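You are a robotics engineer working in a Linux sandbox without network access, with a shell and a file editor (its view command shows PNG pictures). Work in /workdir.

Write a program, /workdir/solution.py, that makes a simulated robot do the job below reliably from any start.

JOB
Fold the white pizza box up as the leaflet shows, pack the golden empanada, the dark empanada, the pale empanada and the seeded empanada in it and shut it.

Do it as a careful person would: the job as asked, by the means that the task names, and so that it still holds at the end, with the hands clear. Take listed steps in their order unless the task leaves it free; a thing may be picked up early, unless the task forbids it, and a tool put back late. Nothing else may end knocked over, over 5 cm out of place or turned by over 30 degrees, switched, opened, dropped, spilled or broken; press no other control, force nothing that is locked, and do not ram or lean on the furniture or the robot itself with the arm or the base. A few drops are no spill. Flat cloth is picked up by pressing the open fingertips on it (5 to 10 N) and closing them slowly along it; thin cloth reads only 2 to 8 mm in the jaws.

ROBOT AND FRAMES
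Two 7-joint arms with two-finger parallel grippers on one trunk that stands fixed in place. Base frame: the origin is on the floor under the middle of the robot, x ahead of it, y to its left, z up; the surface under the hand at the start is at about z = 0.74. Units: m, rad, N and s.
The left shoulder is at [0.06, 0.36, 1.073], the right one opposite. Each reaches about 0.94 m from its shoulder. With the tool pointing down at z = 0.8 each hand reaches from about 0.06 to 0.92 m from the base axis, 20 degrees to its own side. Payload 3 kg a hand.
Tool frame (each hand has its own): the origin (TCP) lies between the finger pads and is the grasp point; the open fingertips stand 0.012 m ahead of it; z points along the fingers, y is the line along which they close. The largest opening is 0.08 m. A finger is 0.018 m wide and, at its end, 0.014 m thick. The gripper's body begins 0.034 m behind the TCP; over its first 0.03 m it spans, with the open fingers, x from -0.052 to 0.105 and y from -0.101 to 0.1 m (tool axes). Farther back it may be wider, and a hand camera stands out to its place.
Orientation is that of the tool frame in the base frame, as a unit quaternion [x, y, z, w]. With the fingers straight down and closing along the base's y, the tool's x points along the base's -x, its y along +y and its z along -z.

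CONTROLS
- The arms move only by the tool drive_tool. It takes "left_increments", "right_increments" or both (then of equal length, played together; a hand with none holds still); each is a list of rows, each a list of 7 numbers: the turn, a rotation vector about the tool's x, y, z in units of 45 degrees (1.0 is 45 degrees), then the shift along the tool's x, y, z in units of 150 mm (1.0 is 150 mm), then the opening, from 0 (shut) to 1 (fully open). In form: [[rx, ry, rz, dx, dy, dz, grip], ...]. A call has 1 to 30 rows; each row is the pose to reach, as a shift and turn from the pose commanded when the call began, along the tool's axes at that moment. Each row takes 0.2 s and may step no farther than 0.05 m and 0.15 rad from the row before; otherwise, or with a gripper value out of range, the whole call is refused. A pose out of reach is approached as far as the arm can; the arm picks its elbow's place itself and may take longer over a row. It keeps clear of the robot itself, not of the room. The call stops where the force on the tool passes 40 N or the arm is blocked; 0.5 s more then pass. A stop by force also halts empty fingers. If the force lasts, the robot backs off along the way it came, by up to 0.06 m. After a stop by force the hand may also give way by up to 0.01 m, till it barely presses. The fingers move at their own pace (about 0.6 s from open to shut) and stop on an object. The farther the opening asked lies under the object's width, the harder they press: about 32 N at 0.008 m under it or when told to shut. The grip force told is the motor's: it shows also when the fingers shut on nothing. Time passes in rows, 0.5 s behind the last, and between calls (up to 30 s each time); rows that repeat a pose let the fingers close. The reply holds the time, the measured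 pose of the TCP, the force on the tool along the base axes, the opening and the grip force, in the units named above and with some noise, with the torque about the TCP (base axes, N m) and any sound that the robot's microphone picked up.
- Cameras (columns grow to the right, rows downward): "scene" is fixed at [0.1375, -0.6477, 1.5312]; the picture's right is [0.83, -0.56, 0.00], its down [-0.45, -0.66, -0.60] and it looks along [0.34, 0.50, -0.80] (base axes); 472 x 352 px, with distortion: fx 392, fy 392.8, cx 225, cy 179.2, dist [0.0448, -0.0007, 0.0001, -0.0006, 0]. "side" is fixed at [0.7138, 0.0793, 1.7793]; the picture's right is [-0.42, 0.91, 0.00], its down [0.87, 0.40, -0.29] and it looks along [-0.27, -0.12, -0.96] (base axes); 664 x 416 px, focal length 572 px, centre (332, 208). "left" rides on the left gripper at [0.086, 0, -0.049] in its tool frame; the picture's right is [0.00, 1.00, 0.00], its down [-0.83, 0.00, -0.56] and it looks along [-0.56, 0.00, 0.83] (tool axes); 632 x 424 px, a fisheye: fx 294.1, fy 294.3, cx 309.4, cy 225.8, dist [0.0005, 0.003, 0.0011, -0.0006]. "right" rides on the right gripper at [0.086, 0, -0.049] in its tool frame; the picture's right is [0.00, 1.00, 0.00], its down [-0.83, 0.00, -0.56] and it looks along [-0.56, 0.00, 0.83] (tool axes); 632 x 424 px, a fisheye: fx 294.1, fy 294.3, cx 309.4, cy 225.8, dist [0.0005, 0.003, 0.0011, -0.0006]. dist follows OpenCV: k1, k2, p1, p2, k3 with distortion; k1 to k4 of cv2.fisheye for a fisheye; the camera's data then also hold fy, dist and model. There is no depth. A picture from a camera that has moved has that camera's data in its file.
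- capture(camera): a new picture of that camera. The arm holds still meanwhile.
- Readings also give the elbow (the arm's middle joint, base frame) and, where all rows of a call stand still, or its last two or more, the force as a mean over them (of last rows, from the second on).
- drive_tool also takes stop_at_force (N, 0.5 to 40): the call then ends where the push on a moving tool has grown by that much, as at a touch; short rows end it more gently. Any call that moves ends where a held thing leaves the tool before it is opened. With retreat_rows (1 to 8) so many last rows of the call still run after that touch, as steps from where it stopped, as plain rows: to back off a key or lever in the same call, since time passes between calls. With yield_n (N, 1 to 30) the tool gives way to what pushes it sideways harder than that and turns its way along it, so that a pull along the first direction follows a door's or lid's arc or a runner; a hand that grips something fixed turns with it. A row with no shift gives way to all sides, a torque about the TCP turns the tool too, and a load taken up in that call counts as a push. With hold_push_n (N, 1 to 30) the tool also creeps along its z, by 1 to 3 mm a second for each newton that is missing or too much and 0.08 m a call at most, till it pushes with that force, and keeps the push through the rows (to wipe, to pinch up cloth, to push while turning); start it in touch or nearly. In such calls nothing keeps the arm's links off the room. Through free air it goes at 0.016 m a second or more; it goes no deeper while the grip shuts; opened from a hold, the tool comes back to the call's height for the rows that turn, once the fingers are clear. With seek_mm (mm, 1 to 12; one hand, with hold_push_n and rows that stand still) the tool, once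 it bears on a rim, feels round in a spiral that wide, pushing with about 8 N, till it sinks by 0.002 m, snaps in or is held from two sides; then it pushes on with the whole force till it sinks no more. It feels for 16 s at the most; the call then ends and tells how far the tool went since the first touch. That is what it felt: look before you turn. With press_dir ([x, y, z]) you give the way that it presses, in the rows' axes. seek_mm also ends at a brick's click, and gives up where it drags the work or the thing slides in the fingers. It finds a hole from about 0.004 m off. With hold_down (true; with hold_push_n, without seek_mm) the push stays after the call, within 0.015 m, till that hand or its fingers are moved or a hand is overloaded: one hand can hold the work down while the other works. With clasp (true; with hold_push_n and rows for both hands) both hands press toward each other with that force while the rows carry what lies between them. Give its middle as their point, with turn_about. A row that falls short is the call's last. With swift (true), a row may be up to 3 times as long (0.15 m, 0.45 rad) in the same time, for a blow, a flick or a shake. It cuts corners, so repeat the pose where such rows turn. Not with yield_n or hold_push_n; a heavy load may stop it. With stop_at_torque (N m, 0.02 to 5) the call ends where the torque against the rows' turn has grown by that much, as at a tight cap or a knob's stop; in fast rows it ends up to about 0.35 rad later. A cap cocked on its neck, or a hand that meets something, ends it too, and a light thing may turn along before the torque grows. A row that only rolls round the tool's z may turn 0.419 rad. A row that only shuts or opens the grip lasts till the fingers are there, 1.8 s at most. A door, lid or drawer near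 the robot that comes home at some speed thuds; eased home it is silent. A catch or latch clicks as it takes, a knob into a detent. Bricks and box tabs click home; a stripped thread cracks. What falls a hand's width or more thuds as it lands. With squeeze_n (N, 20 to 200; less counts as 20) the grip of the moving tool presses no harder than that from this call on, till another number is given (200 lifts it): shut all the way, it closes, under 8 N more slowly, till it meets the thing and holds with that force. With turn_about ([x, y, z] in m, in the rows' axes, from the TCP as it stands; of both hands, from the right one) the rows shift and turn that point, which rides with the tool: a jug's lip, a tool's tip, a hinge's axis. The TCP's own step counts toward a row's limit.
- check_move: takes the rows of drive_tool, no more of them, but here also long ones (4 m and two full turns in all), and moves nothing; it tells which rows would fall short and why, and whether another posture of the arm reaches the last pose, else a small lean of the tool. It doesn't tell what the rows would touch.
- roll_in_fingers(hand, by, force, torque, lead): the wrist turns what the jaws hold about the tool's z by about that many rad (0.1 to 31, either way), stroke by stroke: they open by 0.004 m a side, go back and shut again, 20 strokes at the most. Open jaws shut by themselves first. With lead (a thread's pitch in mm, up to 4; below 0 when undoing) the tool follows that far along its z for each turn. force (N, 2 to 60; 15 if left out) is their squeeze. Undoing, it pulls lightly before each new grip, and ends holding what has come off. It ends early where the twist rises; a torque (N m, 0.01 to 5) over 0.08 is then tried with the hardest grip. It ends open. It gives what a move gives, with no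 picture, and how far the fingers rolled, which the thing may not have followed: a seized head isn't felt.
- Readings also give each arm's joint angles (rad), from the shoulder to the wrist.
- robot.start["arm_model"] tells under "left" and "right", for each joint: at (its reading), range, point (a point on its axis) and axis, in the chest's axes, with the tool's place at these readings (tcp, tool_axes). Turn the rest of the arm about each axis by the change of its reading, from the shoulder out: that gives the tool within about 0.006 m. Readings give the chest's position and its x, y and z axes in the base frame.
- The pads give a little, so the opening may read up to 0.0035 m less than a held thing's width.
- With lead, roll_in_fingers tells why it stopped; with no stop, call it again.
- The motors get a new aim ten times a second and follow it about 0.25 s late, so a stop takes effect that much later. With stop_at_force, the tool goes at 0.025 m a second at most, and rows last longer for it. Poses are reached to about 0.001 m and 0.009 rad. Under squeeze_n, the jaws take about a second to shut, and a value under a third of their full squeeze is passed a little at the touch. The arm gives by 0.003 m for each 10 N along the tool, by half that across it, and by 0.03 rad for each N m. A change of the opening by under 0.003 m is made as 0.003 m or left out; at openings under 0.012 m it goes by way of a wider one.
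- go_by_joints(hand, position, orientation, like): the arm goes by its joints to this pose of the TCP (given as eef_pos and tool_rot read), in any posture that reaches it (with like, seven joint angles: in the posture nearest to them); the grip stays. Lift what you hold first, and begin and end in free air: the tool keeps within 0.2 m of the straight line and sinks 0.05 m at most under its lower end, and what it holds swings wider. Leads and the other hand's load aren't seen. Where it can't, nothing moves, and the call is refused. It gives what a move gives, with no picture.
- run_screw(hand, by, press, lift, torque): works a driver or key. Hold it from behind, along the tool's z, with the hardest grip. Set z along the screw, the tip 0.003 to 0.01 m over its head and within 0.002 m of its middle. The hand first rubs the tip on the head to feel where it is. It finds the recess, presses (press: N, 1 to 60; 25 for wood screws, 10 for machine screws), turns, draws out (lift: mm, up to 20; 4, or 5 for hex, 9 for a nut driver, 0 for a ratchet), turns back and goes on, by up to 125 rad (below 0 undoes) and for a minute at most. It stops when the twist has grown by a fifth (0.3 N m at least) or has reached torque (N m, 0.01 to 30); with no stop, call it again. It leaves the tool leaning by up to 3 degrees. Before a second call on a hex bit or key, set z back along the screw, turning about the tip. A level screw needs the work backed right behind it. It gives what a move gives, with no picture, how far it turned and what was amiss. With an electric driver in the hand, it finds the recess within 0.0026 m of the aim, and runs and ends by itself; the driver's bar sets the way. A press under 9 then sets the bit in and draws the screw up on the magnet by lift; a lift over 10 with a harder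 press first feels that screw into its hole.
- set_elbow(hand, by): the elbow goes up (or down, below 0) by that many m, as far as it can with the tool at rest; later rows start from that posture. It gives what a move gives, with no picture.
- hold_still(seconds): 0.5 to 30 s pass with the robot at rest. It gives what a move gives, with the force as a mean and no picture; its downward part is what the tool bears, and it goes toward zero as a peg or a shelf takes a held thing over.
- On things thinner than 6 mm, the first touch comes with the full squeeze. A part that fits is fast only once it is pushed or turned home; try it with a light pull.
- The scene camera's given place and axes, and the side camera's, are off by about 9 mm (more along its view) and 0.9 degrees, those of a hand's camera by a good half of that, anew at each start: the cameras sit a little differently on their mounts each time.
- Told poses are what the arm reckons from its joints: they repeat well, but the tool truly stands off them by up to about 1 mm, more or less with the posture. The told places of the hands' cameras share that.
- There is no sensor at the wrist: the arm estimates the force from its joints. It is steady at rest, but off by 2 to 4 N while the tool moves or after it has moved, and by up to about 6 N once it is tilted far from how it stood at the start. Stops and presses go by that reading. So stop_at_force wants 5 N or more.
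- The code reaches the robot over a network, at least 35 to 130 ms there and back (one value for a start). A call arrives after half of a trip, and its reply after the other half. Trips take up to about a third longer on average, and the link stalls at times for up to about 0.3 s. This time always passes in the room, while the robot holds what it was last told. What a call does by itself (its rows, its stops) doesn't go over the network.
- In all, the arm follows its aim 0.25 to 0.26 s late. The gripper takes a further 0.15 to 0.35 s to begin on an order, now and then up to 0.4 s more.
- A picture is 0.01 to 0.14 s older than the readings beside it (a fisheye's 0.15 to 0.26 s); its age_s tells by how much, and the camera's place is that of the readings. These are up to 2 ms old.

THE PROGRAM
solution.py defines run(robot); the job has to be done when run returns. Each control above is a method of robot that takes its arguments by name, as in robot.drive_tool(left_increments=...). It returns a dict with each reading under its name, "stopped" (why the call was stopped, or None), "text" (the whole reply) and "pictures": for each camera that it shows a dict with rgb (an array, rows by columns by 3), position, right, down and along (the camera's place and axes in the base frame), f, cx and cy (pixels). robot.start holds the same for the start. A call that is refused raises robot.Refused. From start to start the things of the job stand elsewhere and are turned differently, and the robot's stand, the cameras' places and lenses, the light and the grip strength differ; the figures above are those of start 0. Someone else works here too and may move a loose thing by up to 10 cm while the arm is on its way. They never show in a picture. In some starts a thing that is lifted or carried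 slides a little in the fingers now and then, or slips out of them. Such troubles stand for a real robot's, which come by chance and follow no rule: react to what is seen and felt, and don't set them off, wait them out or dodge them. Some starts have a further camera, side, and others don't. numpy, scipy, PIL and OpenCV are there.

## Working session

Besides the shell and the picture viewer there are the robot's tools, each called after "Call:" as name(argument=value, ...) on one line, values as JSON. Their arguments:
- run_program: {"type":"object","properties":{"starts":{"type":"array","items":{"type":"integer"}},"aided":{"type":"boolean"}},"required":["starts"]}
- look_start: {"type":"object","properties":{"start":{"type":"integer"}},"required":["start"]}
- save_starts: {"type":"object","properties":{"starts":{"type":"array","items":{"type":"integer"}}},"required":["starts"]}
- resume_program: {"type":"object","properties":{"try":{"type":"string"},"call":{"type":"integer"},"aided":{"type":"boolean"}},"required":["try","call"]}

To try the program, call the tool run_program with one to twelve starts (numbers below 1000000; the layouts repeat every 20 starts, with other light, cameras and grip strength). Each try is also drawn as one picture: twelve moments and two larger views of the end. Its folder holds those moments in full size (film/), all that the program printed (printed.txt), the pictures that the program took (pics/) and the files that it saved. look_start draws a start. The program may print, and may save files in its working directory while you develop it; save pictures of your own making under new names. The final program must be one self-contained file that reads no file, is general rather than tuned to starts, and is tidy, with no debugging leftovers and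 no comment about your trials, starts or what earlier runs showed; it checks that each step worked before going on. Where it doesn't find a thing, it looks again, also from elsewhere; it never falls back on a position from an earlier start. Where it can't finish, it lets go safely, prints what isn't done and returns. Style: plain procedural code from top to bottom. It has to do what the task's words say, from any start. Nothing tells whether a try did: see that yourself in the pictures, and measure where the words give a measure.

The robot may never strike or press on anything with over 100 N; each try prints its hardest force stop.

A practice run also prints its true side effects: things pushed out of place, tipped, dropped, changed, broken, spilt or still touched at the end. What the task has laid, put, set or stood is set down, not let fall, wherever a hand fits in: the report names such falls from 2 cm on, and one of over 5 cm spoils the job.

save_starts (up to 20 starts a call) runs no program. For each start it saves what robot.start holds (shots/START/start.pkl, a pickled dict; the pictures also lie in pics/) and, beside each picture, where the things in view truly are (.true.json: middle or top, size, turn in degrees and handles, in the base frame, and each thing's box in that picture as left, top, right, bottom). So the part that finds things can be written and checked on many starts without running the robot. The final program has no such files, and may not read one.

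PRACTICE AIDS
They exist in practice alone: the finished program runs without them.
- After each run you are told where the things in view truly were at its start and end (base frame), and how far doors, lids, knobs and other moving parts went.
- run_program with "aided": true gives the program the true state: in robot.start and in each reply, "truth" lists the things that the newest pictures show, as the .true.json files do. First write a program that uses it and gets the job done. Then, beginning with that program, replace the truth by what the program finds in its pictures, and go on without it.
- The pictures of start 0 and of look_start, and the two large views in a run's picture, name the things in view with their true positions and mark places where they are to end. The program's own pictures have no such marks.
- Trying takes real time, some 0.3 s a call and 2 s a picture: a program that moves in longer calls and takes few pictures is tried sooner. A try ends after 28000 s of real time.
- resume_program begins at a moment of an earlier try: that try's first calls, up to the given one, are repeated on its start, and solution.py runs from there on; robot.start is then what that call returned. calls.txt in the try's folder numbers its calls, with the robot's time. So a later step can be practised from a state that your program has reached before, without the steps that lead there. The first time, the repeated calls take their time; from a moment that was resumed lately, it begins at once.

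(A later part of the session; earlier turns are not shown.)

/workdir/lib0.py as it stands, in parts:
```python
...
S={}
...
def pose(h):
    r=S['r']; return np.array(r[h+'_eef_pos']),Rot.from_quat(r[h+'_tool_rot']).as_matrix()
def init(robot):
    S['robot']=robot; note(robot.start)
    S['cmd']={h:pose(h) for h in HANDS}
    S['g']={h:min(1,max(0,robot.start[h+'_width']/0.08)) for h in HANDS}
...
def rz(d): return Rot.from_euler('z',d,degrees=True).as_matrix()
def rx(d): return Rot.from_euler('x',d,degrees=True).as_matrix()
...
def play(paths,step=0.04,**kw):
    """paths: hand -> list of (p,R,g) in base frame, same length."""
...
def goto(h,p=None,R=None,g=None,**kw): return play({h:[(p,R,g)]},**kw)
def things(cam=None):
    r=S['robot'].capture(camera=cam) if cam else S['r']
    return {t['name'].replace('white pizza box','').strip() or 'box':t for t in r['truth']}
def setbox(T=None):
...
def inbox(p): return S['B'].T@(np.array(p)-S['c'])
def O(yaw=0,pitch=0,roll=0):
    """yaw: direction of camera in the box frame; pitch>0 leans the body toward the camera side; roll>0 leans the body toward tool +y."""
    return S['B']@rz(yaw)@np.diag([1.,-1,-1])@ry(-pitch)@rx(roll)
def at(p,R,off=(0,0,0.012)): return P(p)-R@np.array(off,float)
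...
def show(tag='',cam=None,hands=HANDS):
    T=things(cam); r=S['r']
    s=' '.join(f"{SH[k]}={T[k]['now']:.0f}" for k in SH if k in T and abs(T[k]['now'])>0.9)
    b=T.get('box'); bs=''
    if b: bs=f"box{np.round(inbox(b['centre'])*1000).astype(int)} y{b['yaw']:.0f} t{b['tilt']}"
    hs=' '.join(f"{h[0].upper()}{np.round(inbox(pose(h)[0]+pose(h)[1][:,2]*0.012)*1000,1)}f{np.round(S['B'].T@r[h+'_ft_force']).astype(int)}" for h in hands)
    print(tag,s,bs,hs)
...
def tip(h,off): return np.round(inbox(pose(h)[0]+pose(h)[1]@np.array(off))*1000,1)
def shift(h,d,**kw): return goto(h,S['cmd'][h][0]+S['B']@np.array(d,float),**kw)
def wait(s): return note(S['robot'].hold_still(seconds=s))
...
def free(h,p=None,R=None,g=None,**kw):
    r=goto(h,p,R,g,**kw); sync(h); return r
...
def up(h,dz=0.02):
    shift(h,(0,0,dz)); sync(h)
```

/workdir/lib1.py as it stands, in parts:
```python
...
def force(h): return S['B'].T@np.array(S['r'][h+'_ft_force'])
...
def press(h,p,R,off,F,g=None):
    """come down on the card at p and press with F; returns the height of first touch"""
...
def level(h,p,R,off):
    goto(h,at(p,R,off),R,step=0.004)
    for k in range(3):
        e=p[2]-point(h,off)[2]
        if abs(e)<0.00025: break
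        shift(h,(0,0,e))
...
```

Call:
resume_program(try="037_start18", call=200, aided=true)

```text
start 18: the program ran to its end; ended at 473 s after 89 calls; force stops 0; side effects: none; picture: runs/038_start18/film.png
truly, at the start (base frame, m): white pizza box middle [0.542, -0.082, 0.741], turned 177.0 degrees; golden empanada middle [0.73, 0.349, 0.767], turned -169.0 degrees; white pizza box inside top [0.542, -0.084, 0.743], turned 177.0 degrees; dark empanada middle [0.708, 0.426, 0.767], turned -162.0 degrees; pale empanada middle [0.613, 0.318, 0.767], turned -160.0 degrees; seeded empanada middle [0.594, 0.396, 0.767], turned -167.0 degrees; serving board middle [0.661, 0.375, 0.747], turned 105.0 degrees; white pizza box left side middle [0.669, -0.088, 0.741], turned to 0.0 degrees (shut 90.0, open 0.0); white pizza box back wall middle [0.537, -0.199, 0.741], turned to -0.0 degrees (shut 90.0, open 0.0); white pizza box left back ear middle [0.663, -0.205, 0.741], turned to 0.0 degrees (shut 90.0, open 0.0); white pizza box front wall middle [0.548, 0.035, 0.741], turned to -0.0 degrees (shut 90.0, open 0.0); white pizza box left front ear middle [0.675, 0.029, 0.741], turned to -0.0 degrees (shut 90.0, open 0.0); white pizza box wall top middle [0.549, 0.064, 0.741], turned to -0.0 degrees (shut 90.0, open 0.0); white pizza box right side middle [0.415, -0.076, 0.741], turned to 0.0 degrees (shut 90.0, open 0.0); white pizza box right back ear middle [0.41, -0.192, 0.741], turned to 0.0 degrees (shut 90.0, open 0.0); white pizza box inner wall middle [0.551, 0.092, 0.741], turned to -0.0 degrees (shut 90.0, open 0.0)
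truly, at the end (base frame, m): white pizza box middle [0.523, -0.065, 0.742], turned 167.0 degrees; golden empanada middle [0.73, 0.349, 0.767], turned -169.0 degrees; white pizza box inside top [0.522, -0.066, 0.743], turned 167.0 degrees; dark empanada middle [0.708, 0.426, 0.767], turned -162.0 degrees; pale empanada middle [0.613, 0.318, 0.767], turned -160.0 degrees; seeded empanada middle [0.594, 0.396, 0.767], turned -167.0 degrees; white pizza box lid middle [0.47, -0.288, 0.741], turned to 0.0 degrees (shut 90.0, open 0.0); white pizza box lid flap middle [0.451, -0.367, 0.762], turned to 102.8 degrees (shut 90.0, open 0.0); white pizza box back wall middle [0.496, -0.179, 0.742], turned to -0.0 degrees (shut 90.0, open 0.0); white pizza box right lid wing middle [0.374, -0.269, 0.761], turned to 88.5 degrees (shut 90.0, open 0.0); white pizza box left lid wing middle [0.564, -0.313, 0.761], turned to 88.3 degrees (shut 90.0, open 0.0); white pizza box right back ear middle [0.43, -0.136, 0.767], turned to 85.2 degrees (shut 90.0, open 0.0); white pizza box left back ear middle [0.574, -0.169, 0.768], turned to 86.7 degrees (shut 90.0, open 0.0); white pizza box right side middle [0.424, -0.041, 0.767], turned to 89.0 degrees (shut 90.0, open 0.0); white pizza box left side middle [0.622, -0.088, 0.767], turned to 88.8 degrees (shut 90.0, open 0.0); white pizza box wall top middle [0.543, 0.022, 0.793], turned to 81.8 degrees (shut 90.0, open 0.0)
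truly, parts that move: white pizza box left side turns from 90 (shut) to 0 (open) degrees: 0 at the start, 0 to 88.8 on the way, 88.8 at the end; white pizza box back wall turns from 90 (shut) to 0 (open) degrees: -0 at the start, -0.1 to -0 on the way, -0 at the end; white pizza box left back ear turns from 90 (shut) to 0 (open) degrees: 0 at the start, 0 to 86.8 on the way, 86.7 at the end; white pizza box front wall turns from 90 (shut) to 0 (open) degrees: -0 at the start, -0 to 90.5 on the way, 89.5 at the end; white pizza box left front ear turns from 90 (shut) to 0 (open) degrees: -0 at the start, -0 to 90.8 on the way, 89.6 at the end; white pizza box wall top turns from 90 (shut) to 0 (open) degrees: -0 at the start, -0 to 81.8 on the way, 81.8 at the end; white pizza box right side turns from 90 (shut) to 0 (open) degrees: 0 at the start, 0 to 89.1 on the way, 89 at the end; white pizza box right back ear turns from 90 (shut) to 0 (open) degrees: 0 at the start, 0 to 85.3 on the way, 85.2 at the end
8]f[0 1 6] R[ -0.6 199.8   3.2]f[-5  4  5]
top 2.5 tip [138.5 215.5   0.8] d 4.5 k 0 pre LS=89 RS=89 LF=90 LB=87 RB=85 box[0 0 2] y167 t0 L[192.4 215.6   2.7]f[12 -2  2] R[-44.8 214.6   8.5]f[-4  0 17]
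65 LS=89 RS=89 LF=90 LB=87 RB=85 RW=62 box[-1  0  2] y167 t0 L[169.2 215.8  39.8]f[10 -2  7] R[-45.7 214.3   8.8]f[-6  0 14]
120 LS=89 RS=89 LF=90 LB=87 RB=85 RW=117 box[-1  0  2] y167 t0 L[135.2 216.5  34.1]f[3 0 6] R[-45.7 214.3   8.8]f[-6 -1 15]
152 LS=89 RS=89 LF=90 LB=87 RB=85 RW=148 box[-1  0  2] y167 t0 L[121.4 216.3  22. ]f[1 1 4] R[-45.7 214.3   8.8]f[-6 -1 15]
held LS=89 RS=89 LF=90 LB=87 RB=85 RW=149 box[-1  0  2] y167 t0 L[121.4 216.2  21.7]f[0 1 4] R[-45.6 214.3   8.8]f[-6 -1 15]
rel LS=89 RS=89 LF=90 LB=87 RB=85 RW=88 box[0 0 2] y167 t0 
top 2.9 tip [-139.4  214.5    3. ] d 5.2 k 0 pre LS=89 RS=89 LB=87 RB=85 I=97 LW=3 RW=88 box[-1  2  2] y167 t0 L[ 28.2 216.3   5.6]f[ 10 -10  25] R[-193.3  214.7    5.5]f[-12   0   0]
65 LS=89 RS=89 LB=87 RB=85 I=97 LW=65 RW=88 box[-1  2  2] y167 t0 L[ 28.3 216.5   5.6]f[ 9 -9 25] R[-170.   215.2   41.5]f[-9  0  5]
120 LS=89 RS=89 LB=87 RB=85 I=97 LW=118 RW=88 box[-1  2  2] y167 t0 L[ 28.3 216.6   5.6]f[ 9 -9 25] R[-136.9  213.8   35. ]f[-6  1  8]
152 LS=89 RS=89 LB=87 RB=85 I=97 LW=147 RW=88 box[-1  2  2] y167 t0 L[ 28.3 216.6   5.6]f[ 9 -9 25] R[-123.4  213.8   23.4]f[-1  0  5]
held LS=89 RS=89 LB=87 RB=85 I=97 LW=149 RW=88 box[-1  2  2] y167 t0 L[ 28.1 216.7   5.6]f[ 8 -9 24] R[-122.9  213.9   22.3]f[-1  1  5]
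rel LS=89 RS=89 LB=87 RB=85 I=97 LW=88 RW=88 box[-3  3  2] y167 t0 
top 2.7 tip [  0.2 356.9   1.6] d 3.9 k 0 pre LS=89 RS=89 LB=87 RB=85 I=97 LW=88 RW=88 box[-1  1  2] y167 t0 L[ -1.4 194.2   6. ]f[  7 -12  25] R[  0.6 410.8   3.4]f[ 1 17  4]
65 LS=89 RS=89 LB=87 RB=85 I=97 LW=88 RW=88 Fl=68 box[-2  1  2] y167 t0 L[ -1.4 194.3   6. ]f[  7 -12  24] R[  0.4 384.9  41.9]f[1 7 6]
120 LS=89 RS=89 LB=87 RB=85 I=97 LW=88 RW=88 Fl=123 box[-2  1  2] y167 t0 L[ -1.6 194.3   6.1]f[  7 -11  24] R[  0.1 351.8  34. ]f[-2  3  4]
174 LS=89 RS=89 LB=87 RB=85 I=97 LW=88 RW=88 Fl=172 box[-2  2  2] y167 t0 L[ -1.6 194.4   6.1]f[  7 -10  24] R[  0.3 335.    9.7]f[-1  4  5]
held LS=89 RS=89 LB=87 RB=85 I=97 LW=88 RW=88 Fl=172 box[-2  2  2] y167 t0 L[ -1.7 194.5   6.1]f[  7 -11  24] R[  0.2 335.    9.4]f[-1  3  6]
rel LS=89 RS=89 LB=87 RB=85 I=97 LW=88 RW=88 Fl=103 box[-2  3  2] y167 t0 
end LS=89 RS=89 LB=87 RB=85 T=82 LW=88 RW=88 Fl=103 box[-2  3  2] y167 t0 L[  0.1 196.1  92.8]f[ 0 -2  0] R[ -0.  366.1 115.8]f[ 0 -1  1]
```

```bash
cd /workdir
tail -1 runs/038_start18/calls.txt; cat > exp.py <<'E'
def run(robot):
  try:
    init(robot)
    setbox(things('side'))
    T=things(); print([ (k,v) for k,v in T.items() if 'empanada' in k and 'goal' not in k][:1])
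    e=T['pale empanada']; c=np.array(e['centre']); print(e)
    R=rz(e['yaw'])@np.diag([1.,-1,-1])
    up('left',0.1)
    free('left',c+[0,0,0.12],R,1); things('left')
    free('left',c+[0,0,0.04],R,1); things('left')
    free('left',np.r_[c[:2],0.754+0.012+0.004],R,1); things('left'); print(S['r']['left_ft_force'])
    for w in (0.064,0.060,0.056,0.052,0.048,0.044):
        r=goto('left',g=w/0.08); r=wait(0.6); e=things()['pale empanada']; print(w,r['left_width'],r['left_grasp_force'],r['left_ft_force'],e['centre'],e['yaw'],e.get('tilt'))
        if r['left_grasp_force']>3: break
    things('left')
    up('left',0.05); r=wait(1); e=things('left')['pale empanada']; print(r['left_width'],r['left_grasp_force'],r['left_ft_force'],e)
  except SystemExit: pass
E
cat lib0.py lib1.py exp.py > solution.py
```

```text
289 472.7 s capture
```

Call:
resume_program(try="038_start18", call=288, aided=true)

```text
start 18: the program ran to its end; ended at 498 s after 24 calls; force stops 0; side effects: baked empanada is still touched; picture: runs/039_start18/film.png
truly, at the start (base frame, m): white pizza box middle [0.542, -0.082, 0.741], turned 177.0 degrees; golden empanada middle [0.73, 0.349, 0.767], turned -169.0 degrees; white pizza box inside top [0.542, -0.084, 0.743], turned 177.0 degrees; dark empanada middle [0.708, 0.426, 0.767], turned -162.0 degrees; pale empanada middle [0.613, 0.318, 0.767], turned -160.0 degrees; seeded empanada middle [0.594, 0.396, 0.767], turned -167.0 degrees; serving board middle [0.661, 0.375, 0.747], turned 105.0 degrees; white pizza box left side middle [0.669, -0.088, 0.741], turned to 0.0 degrees (shut 90.0, open 0.0); white pizza box back wall middle [0.537, -0.199, 0.741], turned to -0.0 degrees (shut 90.0, open 0.0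); white pizza box left back ear middle [0.663, -0.205, 0.741], turned to 0.0 degrees (shut 90.0, open 0.0); white pizza box front wall middle [0.548, 0.035, 0.741], turned to -0.0 degrees (shut 90.0, open 0.0); white pizza box left front ear middle [0.675, 0.029, 0.741], turned to -0.0 degrees (shut 90.0, open 0.0); white pizza box wall top middle [0.549, 0.064, 0.741], turned to -0.0 degrees (shut 90.0, open 0.0); white pizza box right side middle [0.415, -0.076, 0.741], turned to 0.0 degrees (shut 90.0, open 0.0); white pizza box right back ear middle [0.41, -0.192, 0.741], turned to 0.0 degrees (shut 90.0, open 0.0); white pizza box inner wall middle [0.551, 0.092, 0.741], turned to -0.0 degrees (shut 90.0, open 0.0)
truly, at the end (base frame, m): white pizza box middle [0.523, -0.065, 0.742], turned 167.0 degrees; golden empanada middle [0.73, 0.349, 0.767], turned -169.0 degrees; white pizza box inside top [0.522, -0.066, 0.743], turned 167.0 degrees; dark empanada middle [0.708, 0.426, 0.767], turned -162.0 degrees; pale empanada middle [0.613, 0.317, 0.817], turned -160.0 degrees; seeded empanada middle [0.594, 0.396, 0.767], turned -167.0 degrees; serving board middle [0.661, 0.375, 0.747], turned 105.0 degrees; white pizza box lid flap middle [0.451, -0.367, 0.762], turned to 102.8 degrees (shut 90.0, open 0.0); white pizza box lid middle [0.47, -0.288, 0.741], turned to 0.0 degrees (shut 90.0, open 0.0); white pizza box right lid wing middle [0.374, -0.269, 0.761], turned to 88.5 degrees (shut 90.0, open 0.0); white pizza box left lid wing middle [0.564, -0.313, 0.761], turned to 88.3 degrees (shut 90.0, open 0.0); white pizza box back wall middle [0.496, -0.179, 0.742], turned to -0.0 degrees (shut 90.0, open 0.0); white pizza box right back ear middle [0.43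, -0.136, 0.767], turned to 85.2 degrees (shut 90.0, open 0.0); white pizza box left back ear middle [0.574, -0.169, 0.768], turned to 86.7 degrees (shut 90.0, open 0.0); white pizza box wall top middle [0.543, 0.022, 0.793], turned to 81.8 degrees (shut 90.0, open 0.0); white pizza box front wall middle [0.544, 0.025, 0.767], turned to 89.5 degrees (shut 90.0, open 0.0)
truly, parts that move: white pizza box left side turns from 90 (shut) to 0 (open) degrees: 0 at the start, 0 to 88.8 on the way, 88.8 at the end; white pizza box back wall turns from 90 (shut) to 0 (open) degrees: -0 at the start, -0.1 to -0 on the way, -0 at the end; white pizza box left back ear turns from 90 (shut) to 0 (open) degrees: 0 at the start, 0 to 86.8 on the way, 86.7 at the end; white pizza box front wall turns from 90 (shut) to 0 (open) degrees: -0 at the start, -0 to 89.6 on the way, 89.5 at the end; white pizza box left front ear turns from 90 (shut) to 0 (open) degrees: -0 at the start, -0 to 89.6 on the way, 89.6 at the end; white pizza box wall top turns from 90 (shut) to 0 (open) degrees: -0 at the start, -0 to 81.8 on the way, 81.8 at the end; white pizza box right side turns from 90 (shut) to 0 (open) degrees: 0 at the start, 0 to 89.1 on the way, 89 at the end; white pizza box right back ear turns from 90 (shut) to 0 (open) degrees: 0 at the start, 0 to 85.3 on the way, 85.2 at the end
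[('golden empanada', {'name': 'golden empanada', 'centre': [0.73, 0.349, 0.767], 'size': [0.088, 0.05, 0.026], 'yaw': -169.0, 'tilt': 0, 'foot_top_z': [0.754, 0.78]})]
{'name': 'pale empanada', 'centre': [0.613, 0.318, 0.767], 'size': [0.088, 0.05, 0.026], 'yaw': -160.0, 'tilt': 0, 'foot_top_z': [0.754, 0.78]}
[-0.1, -0.1, 1.1]
0.064 0.064 0.0 [-0.3, 1.6, 0.0] [0.613, 0.318, 0.767] -160.0 0
0.06 0.0601 0.0 [-0.3, 1.7, 0.0] [0.613, 0.318, 0.767] -160.0 0
0.056 0.0559 0.1 [-0.4, 1.5, 0.0] [0.613, 0.318, 0.767] -160.0 0
0.052 0.052 0.0 [-0.3, 1.6, 0.0] [0.613, 0.318, 0.767] -160.0 0
0.048 0.0486 1.0 [-0.4, 1.6, 0.0] [0.613, 0.318, 0.767] -160.0 0
0.044 0.0465 5.8 [-0.3, 1.6, 0.0] [0.613, 0.318, 0.767] -160.0 0
0.0465 5.4 [-0.2, 1.6, -0.7] {'name': 'pale empanada', 'centre': [0.613, 0.317, 0.817], 'size': [0.088, 0.05, 0.026], 'yaw': -160.0, 'tilt': 0, 'foot_top_z': [0.804, 0.83]}
```

```bash
cd /workdir && ls runs/039_start18/pics/*.png && python - <<'E'
import cv2,glob,numpy as np
f=sorted(glob.glob('runs/039_start18/pics/*left.png'))[-5:]
im=[cv2.imread(x) for x in f]
cv2.imwrite('v/b.png',np.vstack([np.hstack(im[0:2]),np.hstack([im[2],im[4]])]))
E
```

```text
runs/039_start18/pics/343_side.png
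runs/039_start18/pics/346_left.png
runs/039_start18/pics/348_left.png
runs/039_start18/pics/350_left.png
runs/039_start18/pics/364_left.png
runs/039_start18/pics/367_left.png
```

View /workdir/v/b.png

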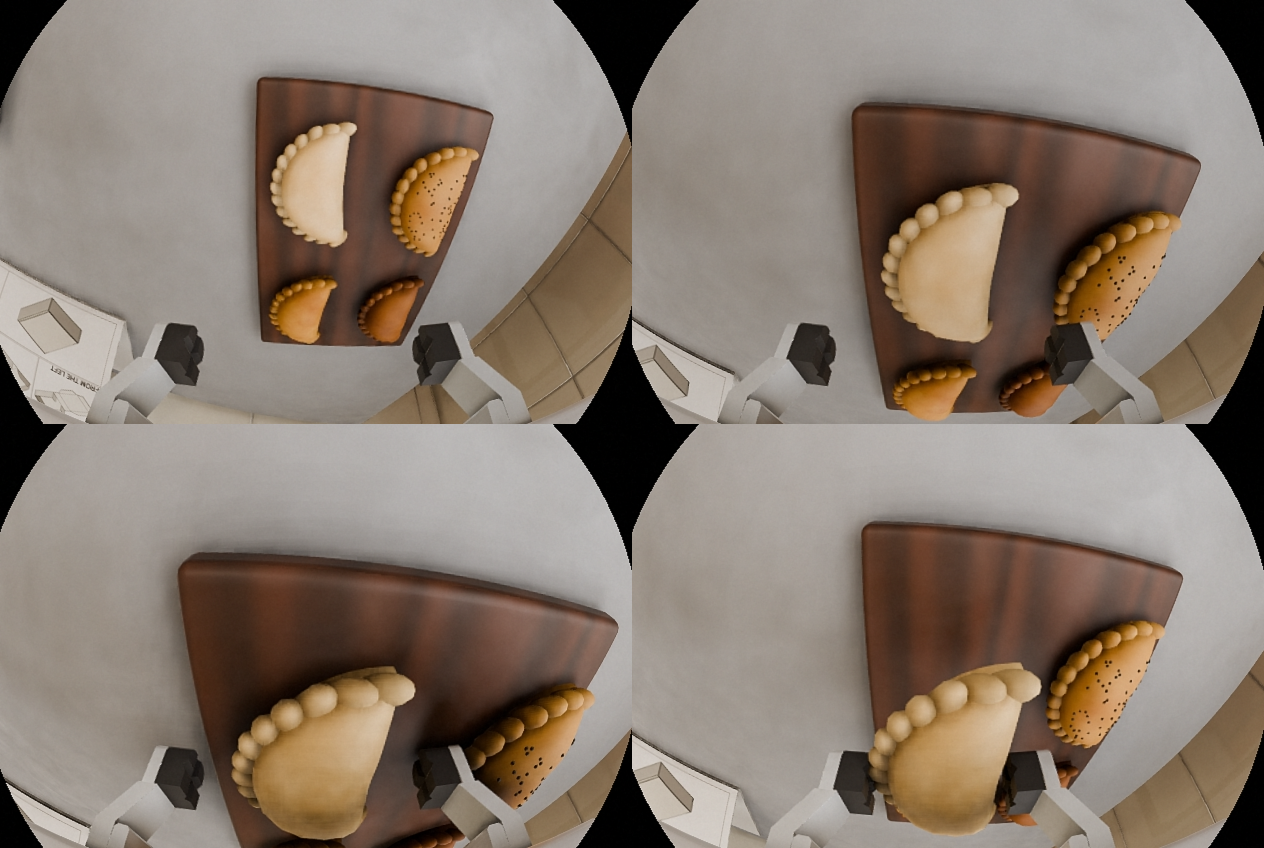

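```bash
cd /workdir
cat >> lib1.py <<'E'
def raise_lid():
    R=O(0); off=(0,0,0.012)
    press('left',(0,-0.088,0.055),R,off,22,0)
    out=np.array([0,1,0.]); piv=np.array([0,0.0916,0]); L=0.2255; e=1; R=R@rx(2); off=(0,0.014,0.012)
    free('right',at((0,0.335,0.08),R,off),R,0); free('right',at((0,0.325,0.02),R,off))
    level('right',np.array([0,0.323,0.0012]),R,off)
    f0=force('right')@out; shift('right',-out*0.01,step=0.004)
    for k in range(4):
        f=force('right')@out-f0
        if f>6.5: break
        shift('right',-out*min(0.004,(8-f)/1200))
    cmd=S['cmd']['right'][0]; d=(inbox(pose('right')[0])-inbox(cmd))@out; print(tip('right',off),d,end=' '); show('pre')
    for a,b in ((0,20),(20,45),(45,70),(70,85)):
        play({'right':[(cmd+S['B']@((L-d*0.6)*(out*(np.cos(t)-1)+Z*np.sin(t))+out*d*0.4*np.sin(t)),None,None) for t in np.radians(np.arange(a+2.5,b+1,2.5))]}); show(str(b))
    wait(6)
    play({'right':[(cmd+S['B']@(out*((L+0.004)*np.cos(t)-L+d)+Z*(L+0.004)*np.sin(t)),None,None) for t in np.radians(np.arange(80,34,-5))]})
    shift('right',(0,0.04,0.04)); up('left',0.1); show('rel')
def pack(name,X,Y,flip):
    e=things('side').get(name) or things('scene')[name]; c=np.array(e['centre']); R=rz(e['yaw'])@np.diag([1.,-1,-1])
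    free('left',c+[0,0,0.12],R,0.066/0.08); free('left',np.r_[c[:2],0.754+0.012+0.005],R)
    goto('left',g=0.0455/0.08); r=wait(0.6); print(name,r['left_width'],r['left_grasp_force'],end=' ')
    up('left',0.1); off=(0,0,0.012)
    free('left',at((X,Y-0.1,0.13),O(0),off),O(0))
    if flip: free('left',at((X,Y-0.05,0.13),O(-90),off),O(-90))
    R=O(180*flip); free('left',at((X,Y,0.1),R,off),R); free('left',at((X,Y,0.03),R,off)); free('left',at((X,Y,0.0095),R,off),step=0.005)
    print(force('left').round(1),end=' '); goto('left',g=0.056/0.08); up('left',0.11)
    e=things('left').get(name); print(e and (inbox(e['centre']).round(3),e['yaw'],e['tilt'])); show(hands=())
    if flip: free('left',at((X,Y-0.05,0.13),O(-90),off),O(-90))
    free('left',at((X,-0.15,0.13),O(0),off),O(0))
E
cat > exp.py <<'E'
def run(robot):
  try:
    init(robot)
    setbox(things('side'))
    free('left',at((0,-0.088,0.15),O(0)),O(0),0)
    raise_lid(); up('right',0.05); setbox(things('side'))
    pack('pale empanada',-0.042,0.042,0); pack('golden empanada',0.042,0.042,1); pack('seeded empanada',-0.042,-0.029,0); pack('dark empanada',0.042,-0.029,1)
    show('end',cam='side')
  except SystemExit: pass
E
cat lib0.py lib1.py exp.py > solution.py
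```

```text
(no output)
```

Call:
resume_program(try="038_start18", call=288, aided=true)

```text
start 18: the program ran to its end; ended at 600 s after 82 calls; force stops 0; side effects: none; picture: runs/040_start18/film.png
truly, at the start (base frame, m): white pizza box middle [0.542, -0.082, 0.741], turned 177.0 degrees; golden empanada middle [0.73, 0.349, 0.767], turned -169.0 degrees; white pizza box inside top [0.542, -0.084, 0.743], turned 177.0 degrees; dark empanada middle [0.708, 0.426, 0.767], turned -162.0 degrees; pale empanada middle [0.613, 0.318, 0.767], turned -160.0 degrees; seeded empanada middle [0.594, 0.396, 0.767], turned -167.0 degrees; serving board middle [0.661, 0.375, 0.747], turned 105.0 degrees; white pizza box left side middle [0.669, -0.088, 0.741], turned to 0.0 degrees (shut 90.0, open 0.0); white pizza box back wall middle [0.537, -0.199, 0.741], turned to -0.0 degrees (shut 90.0, open 0.0); white pizza box left back ear middle [0.663, -0.205, 0.741], turned to 0.0 degrees (shut 90.0, open 0.0); white pizza box front wall middle [0.548, 0.035, 0.741], turned to -0.0 degrees (shut 90.0, open 0.0); white pizza box left front ear middle [0.675, 0.029, 0.741], turned to -0.0 degrees (shut 90.0, open 0.0); white pizza box wall top middle [0.549, 0.064, 0.741], turned to -0.0 degrees (shut 90.0, open 0.0); white pizza box right side middle [0.415, -0.076, 0.741], turned to 0.0 degrees (shut 90.0, open 0.0); white pizza box right back ear middle [0.41, -0.192, 0.741], turned to 0.0 degrees (shut 90.0, open 0.0); white pizza box inner wall middle [0.551, 0.092, 0.741], turned to -0.0 degrees (shut 90.0, open 0.0)
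truly, at the end (base frame, m): white pizza box middle [0.523, -0.064, 0.741], turned 166.0 degrees; golden empanada middle [0.473, -0.095, 0.756], turned -13.0 degrees; white pizza box inside top [0.522, -0.065, 0.743], turned 166.0 degrees; dark empanada middle [0.49, -0.026, 0.756], turned -14.0 degrees; pale empanada middle [0.554, -0.115, 0.756], turned 167.0 degrees; seeded empanada middle [0.57, -0.045, 0.756], turned 167.0 degrees; white pizza box wall top middle [0.543, 0.022, 0.793], turned to 87.8 degrees (shut 90.0, open 0.0); white pizza box right front ear middle [0.473, 0.039, 0.767], turned to 89.6 degrees (shut 90.0, open 0.0); white pizza box front wall middle [0.544, 0.026, 0.767], turned to 89.4 degrees (shut 90.0, open 0.0); white pizza box inner wall middle [0.543, 0.019, 0.768], turned to 91.3 degrees (shut 90.0, open 0.0); white pizza box left front ear middle [0.614, 0.005, 0.767], turned to 89.6 degrees (shut 90.0, open 0.0); white pizza box lid flap middle [0.451, -0.363, 0.786], turned to 102.8 degrees (shut 90.0, open 0.0); white pizza box right side middle [0.424, -0.04, 0.767], turned to 89.9 degrees (shut 90.0, open 0.0); white pizza box left side middle [0.622, -0.087, 0.767], turned to 89.1 degrees (shut 90.0, open 0.0); white pizza box lid middle [0.469, -0.286, 0.757], turned to -2.5 degrees (shut 90.0, open 0.0); white pizza box left lid wing middle [0.564, -0.31, 0.777], turned to 88.3 degrees (shut 90.0, open 0.0)
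truly, parts that move: white pizza box left side turns from 90 (shut) to 0 (open) degrees: 0 at the start, 0 to 89.1 on the way, 89.1 at the end; white pizza box back wall turns from 90 (shut) to 0 (open) degrees: -0 at the start, -0 to 8.2 on the way, 8.2 at the end; white pizza box left back ear turns from 90 (shut) to 0 (open) degrees: 0 at the start, 0 to 86.7 on the way, 80 at the end; white pizza box front wall turns from 90 (shut) to 0 (open) degrees: -0 at the start, -0 to 90.5 on the way, 89.4 at the end; white pizza box left front ear turns from 90 (shut) to 0 (open) degrees: -0 at the start, -0 to 89.6 on the way, 89.6 at the end; white pizza box wall top turns from 90 (shut) to 0 (open) degrees: -0 at the start, -0 to 87.8 on the way, 87.8 at the end; white pizza box right side turns from 90 (shut) to 0 (open) degrees: 0 at the start, 0 to 89.9 on the way, 89.9 at the end; white pizza box right back ear turns from 90 (shut) to 0 (open) degrees: 0 at the start, 0 to 86.4 on the way, 81.1 at the end
[  1.1 313.2   0.9] 0.0018772839327398372 pre LS=89 RS=89 LB=87 F=90 T=88 I=92 LW=88 RW=88 Fl=112 box[-2 -2  1] y166 t0 L[ -3.7 -87.6  54. ]f[ 2 -3 18] R[  1.1 327.2   1.4]f[-1  8  0]
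20 LS=89 RS=89 LB=87 F=90 T=88 I=92 Lid=11 LW=88 RW=88 Fl=105 box[-2 -2  1] y166 t0 L[ -3.8 -87.7  54. ]f[ 1 -3 17] R[  1.  312.5  78.2]f[-2  3 -2]
45 LS=89 RS=89 LB=87 F=90 T=88 I=92 Lid=14 LW=88 RW=88 Fl=104 box[-2 -2  2] y166 t0 L[ -3.9 -87.7  54. ]f[ 2 -2 18] R[  1.3 259.7 160.8]f[-2  1 -1]
70 LS=89 RS=89 LB=87 RB=86 F=90 T=88 I=91 Bk=8 Lid=-2 RW=88 box[-2 -2  1] y166 t0 L[ -3.9 -87.6  54. ]f[ 1 -2 18] R[  1.4 178.3 213. ]f[-1  2  0]
85 LS=89 RS=89 LB=87 RB=86 F=90 T=88 I=91 Bk=8 Lid=-2 RW=88 box[-2 -2  1] y166 t0 L[ -3.9 -87.6  54. ]f[ 2 -2 18] R[  1.8 120.5 225.8]f[-2  1 -1]
rel LS=89 RS=89 LB=87 F=89 T=88 I=91 Lid=-2 LW=88 RW=88 Fl=103 box[ 0 -1  1] y167 t0 L[ -0.8 -88.7 144.7]f[0 0 0] R[  0.2 328.9 173.4]f[ 0  1 -1]
pale empanada 0.0471 4.2 [ 0.1 -0.6 -0.1] (array([-0.043,  0.042,  0.016]), 167.0, 0)
 LS=89 RS=89 LB=80 RB=86 F=89 T=88 Bk=8 Lid=-2 LW=88 Fl=103 box[0 0 1] y167 t0 
golden empanada 0.0471 4.1 [-1.2 -0.1  3.1] (array([0.042, 0.042, 0.016]), -13.0, 0)
 LS=89 RS=90 RF=90 LB=80 RB=81 F=89 T=88 I=91 Bk=8 Fl=103 box[0 0 1] y166 t0 
seeded empanada 0.0471 4.0 [ 0.6 -1.3  0.3] (array([-0.041, -0.029,  0.016]), 167.0, 0)
 LS=89 RS=90 LF=90 LB=80 RB=81 F=89 T=88 I=91 Bk=8 Fl=103 box[0 0 1] y166 t0 
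dark empanada 0.0471 4.0 [-0.  -0.8 -0.2] (array([ 0.041, -0.029,  0.016]), -14.0, 0)
 LS=89 RS=90 LB=80 RB=81 F=89 T=88 I=91 Bk=8 Lid=-2 Fl=103 box[0 0 1] y166 t0 
end LS=89 RS=90 LF=90 F=89 T=88 I=91 Lid=-2 LW=88 RW=88 Fl=103 box[0 0 1] y166 t0 L[  41.8 -149.5  130.8]f[1 0 0] R[ -0.  330.6 223.4]f[ 0  1 -1]
```

```bash
cd /workdir
cat >> lib1.py <<'E'
def raise_lid(final=64):
    RH=O(-90,20); oh=(0.009,0,0.012)
    free('left',at((0,-0.088,0.15),RH,oh),RH,0); press('left',(0,-0.09,0.055),RH,oh,18,0)
    piv=np.array([-0.097,0.0916,0.0015]); v=np.array([0,0.26-0.0916,0.034])
    def ps(t,dz=0): R=O(90,-0.45*t); return at(piv+rx(t)@v+Z*dz,R,(0,0,0)),R,None
    free('right',*ps(0,0.08)[:2],0.4); free('right',*ps(0)[:2]); r=goto('right',g=0); print(r['right_width'],r['right_grasp_force'])
    for a,b in ((0,24),(24,44),(44,final)):
        play({'right':[ps(t) for t in np.linspace(a,b,6)[1:]]}); show(str(b))
    wait(6); play({'right':[ps(t) for t in np.linspace(final,0.6*final,6)[1:]]}); show('back')
    goto('right',g=0.4); shift('right',(0,-0.03,0.05)); up('right',0.05); up('left',0.1); show('rel')
def shut(rest):
    RH=O(-90,28); oh=(-0.009,0,0.012)
    free('left',at((0,-0.11,0.1),RH,oh),RH,0); free('left',at((0,-0.1,0.02),RH,oh)); free('left',at((0,-0.094,0.02),RH,oh))
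    R=O(0); off=(0,0.014,0.012); L=0.225
    def p1(t,dy=0,dz=0): a=np.radians(t); return at((0,0.0916+L*np.cos(a)+dy,0.0015+L*np.sin(a)-0.018+dz),R,off),R,None
    def p2(t): a=np.radians(t); return at((0,0.0916-0.156*np.cos(a)+0.0015*np.sin(a),0.0525+0.156*np.sin(a)+0.0015*np.cos(a)),R,off),R,None
    free('right',*p1(rest,0.03,0.1)[:2],0); free('right',*p1(rest,0.03)[:2])
    for a,b in ((rest-3,60),(60,75),(75,88)): play({'right':[p1(t) for t in np.linspace(a,b,6)[1:]]}); show(str(b))
    for a,b in ((90,75),(75,60),(60,50)): play({'right':[p2(t) for t in np.linspace(a,b,5)[1:]]}); show('a'+str(b))
    shift('left',(0,-0.08,0.02)); shift('left',(0,-0.05,0.1))
    for a,b in ((50,40),(40,30),(30,20),(20,14),(14,8),(8,3),(3,0),(0,-1.5)):
        r=play({'right':[p2(t) for t in np.linspace(a,b,4)[1:]]}); show('a'+str(b),cam='right' if b==30 else None,hands=('right',))
        if r['stopped']: break
    wait(8); show('held',hands=('right',)); up('right',0.1); wait(3); show('rel',cam='side')
E
cat > exp.py <<'E'
def run(robot):
  try:
    init(robot)
    setbox(things('side'))
    raise_lid(); T=things('side'); setbox(T)
    pack('pale empanada',-0.042,0.042,0); pack('golden empanada',0.042,0.042,1); pack('seeded empanada',-0.042,-0.029,0); pack('dark empanada',0.042,-0.029,1)
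    T=things('side'); setbox(T); show()
    p=inbox(T['lid flap']['pivot']); rest=np.degrees(np.arctan2(p[2],p[1]-0.0916)); print(rest)
    shut(rest)
  except SystemExit: pass
E
cat lib0.py lib1.py exp.py > solution.py
```

```text
(no output)
```

Call:
resume_program(try="038_start18", call=288, aided=true)

```text
start 18: the program ran to its end; ended at 640 s after 106 calls; force stops 0; side effects: none; picture: runs/041_start18/film.png
truly, at the start (base frame, m): white pizza box middle [0.542, -0.082, 0.741], turned 177.0 degrees; golden empanada middle [0.73, 0.349, 0.767], turned -169.0 degrees; white pizza box inside top [0.542, -0.084, 0.743], turned 177.0 degrees; dark empanada middle [0.708, 0.426, 0.767], turned -162.0 degrees; pale empanada middle [0.613, 0.318, 0.767], turned -160.0 degrees; seeded empanada middle [0.594, 0.396, 0.767], turned -167.0 degrees; serving board middle [0.661, 0.375, 0.747], turned 105.0 degrees; white pizza box left side middle [0.669, -0.088, 0.741], turned to 0.0 degrees (shut 90.0, open 0.0); white pizza box back wall middle [0.537, -0.199, 0.741], turned to -0.0 degrees (shut 90.0, open 0.0); white pizza box left back ear middle [0.663, -0.205, 0.741], turned to 0.0 degrees (shut 90.0, open 0.0); white pizza box front wall middle [0.548, 0.035, 0.741], turned to -0.0 degrees (shut 90.0, open 0.0); white pizza box left front ear middle [0.675, 0.029, 0.741], turned to -0.0 degrees (shut 90.0, open 0.0); white pizza box wall top middle [0.549, 0.064, 0.741], turned to -0.0 degrees (shut 90.0, open 0.0); white pizza box right side middle [0.415, -0.076, 0.741], turned to 0.0 degrees (shut 90.0, open 0.0); white pizza box right back ear middle [0.41, -0.192, 0.741], turned to 0.0 degrees (shut 90.0, open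 0.0); white pizza box inner wall middle [0.551, 0.092, 0.741], turned to -0.0 degrees (shut 90.0, open 0.0)
truly, at the end (base frame, m): white pizza box middle [0.523, -0.064, 0.741], turned 166.0 degrees; golden empanada middle [0.471, -0.095, 0.756], turned 8.0 degrees; white pizza box inside top [0.523, -0.066, 0.743], turned 166.0 degrees; dark empanada middle [0.491, -0.027, 0.756], turned -13.0 degrees; pale empanada middle [0.554, -0.114, 0.756], turned 166.0 degrees; seeded empanada middle [0.57, -0.045, 0.756], turned 166.0 degrees; white pizza box wall top middle [0.544, 0.022, 0.793], turned to 81.8 degrees (shut 90.0, open 0.0); white pizza box inner wall middle [0.543, 0.018, 0.768], turned to 97.3 degrees (shut 90.0, open 0.0); white pizza box front wall middle [0.544, 0.025, 0.767], turned to 89.5 degrees (shut 90.0, open 0.0); white pizza box right front ear middle [0.473, 0.039, 0.768], turned to 89.6 degrees (shut 90.0, open 0.0); white pizza box left front ear middle [0.614, 0.005, 0.768], turned to 89.8 degrees (shut 90.0, open 0.0); white pizza box right side middle [0.424, -0.04, 0.767], turned to 89.0 degrees (shut 90.0, open 0.0); white pizza box left side middle [0.622, -0.088, 0.767], turned to 88.7 degrees (shut 90.0, open 0.0); white pizza box right back ear middle [0.431, -0.134, 0.767], turned to 87.0 degrees (shut 90.0, open 0.0); white pizza box left back ear middle [0.573, -0.171, 0.768], turned to 80.5 degrees (shut 90.0, open 0.0); white pizza box back wall middle [0.496, -0.177, 0.749], turned to 17.4 degrees (shut 90.0, open 0.0)
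truly, parts that move: white pizza box left side turns from 90 (shut) to 0 (open) degrees: 0 at the start, 0 to 88.8 on the way, 88.7 at the end; white pizza box back wall turns from 90 (shut) to 0 (open) degrees: -0 at the start, -0 to 58.3 on the way, 17.4 at the end; white pizza box left back ear turns from 90 (shut) to 0 (open) degrees: 0 at the start, 0 to 87 on the way, 80.5 at the end; white pizza box front wall turns from 90 (shut) to 0 (open) degrees: -0 at the start, -0 to 90.5 on the way, 89.5 at the end; white pizza box left front ear turns from 90 (shut) to 0 (open) degrees: -0 at the start, -0 to 89.8 on the way, 89.8 at the end; white pizza box wall top turns from 90 (shut) to 0 (open) degrees: -0 at the start, -0 to 81.8 on the way, 81.8 at the end; white pizza box right side turns from 90 (shut) to 0 (open) degrees: 0 at the start, 0 to 89 on the way, 89 at the end; white pizza box right back ear turns from 90 (shut) to 0 (open) degrees: 0 at the start, 0 to 87.1 on the way, 87 at the end
0.042, -0.029,  0.016]), 166.0, 0)
 LS=89 RS=89 LB=80 RB=87 F=90 T=82 I=97 Bk=19 LW=88 Fl=103 box[0 0 1] y166 t0 
dark empanada 0.0471 4.7 [ 0.6 -1.6  0.3] (array([ 0.039, -0.028,  0.016]), -13.0, 0)
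 LS=89 RS=89 RF=90 LB=80 RB=87 F=90 T=82 I=97 Bk=19 LW=88 box[0 0 1] y166 t0 
 LS=89 RS=89 LF=90 LB=80 F=90 T=82 I=97 Lid=-2 LW=88 Fl=103 box[0 0 1] y166 t0 L[  41.  -149.7  130.1]f[0 0 0] R[-96.1 175.6 221.8]f[0 1 0]
18.178605595183026
60 LS=89 RS=89 LF=90 F=90 T=82 I=97 Lid=-2 LW=88 RW=88 Fl=103 box[ 0 -1  1] y166 t0 L[  -0.2 -102.3   16.1]f[ 0 -1  0] R[  0.4 218.3 179.3]f[0 2 1]
75 LS=89 RS=89 LF=90 F=90 T=82 I=97 Lid=-2 LW=88 RW=88 Fl=103 box[ 0 -1  1] y166 t0 L[  -0.2 -102.4   16. ]f[ 0 -1  0] R[  0.4 163.4 201. ]f[-1  1 -2]
88 LS=89 RS=89 LF=90 LB=80 RB=87 F=90 T=82 I=97 Bk=17 Lid=-2 box[ 0 -1  1] y166 t0 L[  -0.2 -102.3   16.1]f[ 0 -1  0] R[  1.  112.9 207.5]f[-1  1  0]
a75 LS=89 RS=89 LF=90 LB=80 RB=87 F=90 T=82 I=97 Bk=17 Lid=-2 box[ 0 -1  1] y166 t0 L[  -0.2 -102.3   16. ]f[ 0 -1  0] R[  1.   66.2 202.7]f[-2  1 -1]
a60 LS=89 RS=89 LF=90 LB=80 RB=87 F=90 T=82 I=97 Bk=17 Lid=-2 box[ 0 -1  1] y166 t0 L[  -0.1 -102.3   16.2]f[ 0 -1  1] R[  0.7  28.9 187.6]f[1 2 0]
a50 LS=89 RS=89 LF=90 LB=80 RB=87 F=90 T=82 I=97 Bk=17 Lid=-2 box[ 0 -1  1] y166 t0 L[  -0.1 -102.4   16.1]f[ 1 -2  1] R[  0.7   5.9 172.3]f[-1  1  1]
a40 LS=89 RS=89 LF=90 LB=80 RB=87 F=90 T=82 I=97 Bk=17 box[ 0 -1  1] y166 t0 R[  1.8 -13.8 153.3]f[0 1 0]
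a30 LS=89 RS=89 LF=90 RF=90 LB=80 RB=87 F=90 T=82 I=97 Bk=17 box[ 0 -1  1] y166 t0 R[  0.7 -29.  131.2]f[ 0  0 -1]
a20 LS=89 RS=89 LF=90 RF=90 LB=80 RB=87 F=90 T=82 I=97 Bk=17 box[ 0 -1  1] y166 t0 R[  0.8 -40.4 106.9]f[2 1 1]
a14 LS=89 RS=89 LF=90 RF=90 LB=80 RB=87 F=90 T=82 I=97 Bk=17 box[ 0 -1  1] y166 t0 R[  1.7 -45.   90.8]f[-1  1  1]
a8 LS=89 RS=89 LF=90 RF=90 LB=80 RB=87 F=90 T=82 I=97 Bk=17 box[ 0 -1  1] y166 t0 R[  0.7 -48.8  75.2]f[0 1 0]
a3 LS=89 RS=89 LF=90 RF=90 LB=80 RB=87 F=90 T=82 I=97 Bk=17 box[ 0 -1  1] y166 t0 R[  0.7 -50.   61.2]f[-1  0  0]
a0 LS=89 RS=89 LF=90 RF=90 LB=80 RB=87 F=90 T=82 I=97 Bk=17 box[ 0 -1  1] y166 t0 R[  0.6 -49.7  52.9]f[ 1 -1  0]
a-1.5 LS=89 RS=89 LF=90 RF=90 LB=80 RB=87 F=90 T=82 I=97 Bk=17 box[ 0 -1  1] y166 t0 R[  0.6 -49.7  48.8]f[0 0 1]
held LS=89 RS=89 LF=90 RF=90 LB=80 RB=87 F=90 T=82 I=97 Bk=17 box[ 0 -1  1] y166 t0 R[  0.6 -49.7  48.8]f[0 0 0]
rel LS=89 RS=89 LF=90 RF=90 LB=80 RB=87 F=90 T=82 I=97 Bk=17 box[ 0 -1  1] y166 t0 L[   0.5 -232.3  135.8]f[ 0 -1  2] R[  1.  -50.2 148.8]f[-1  0  0]
```

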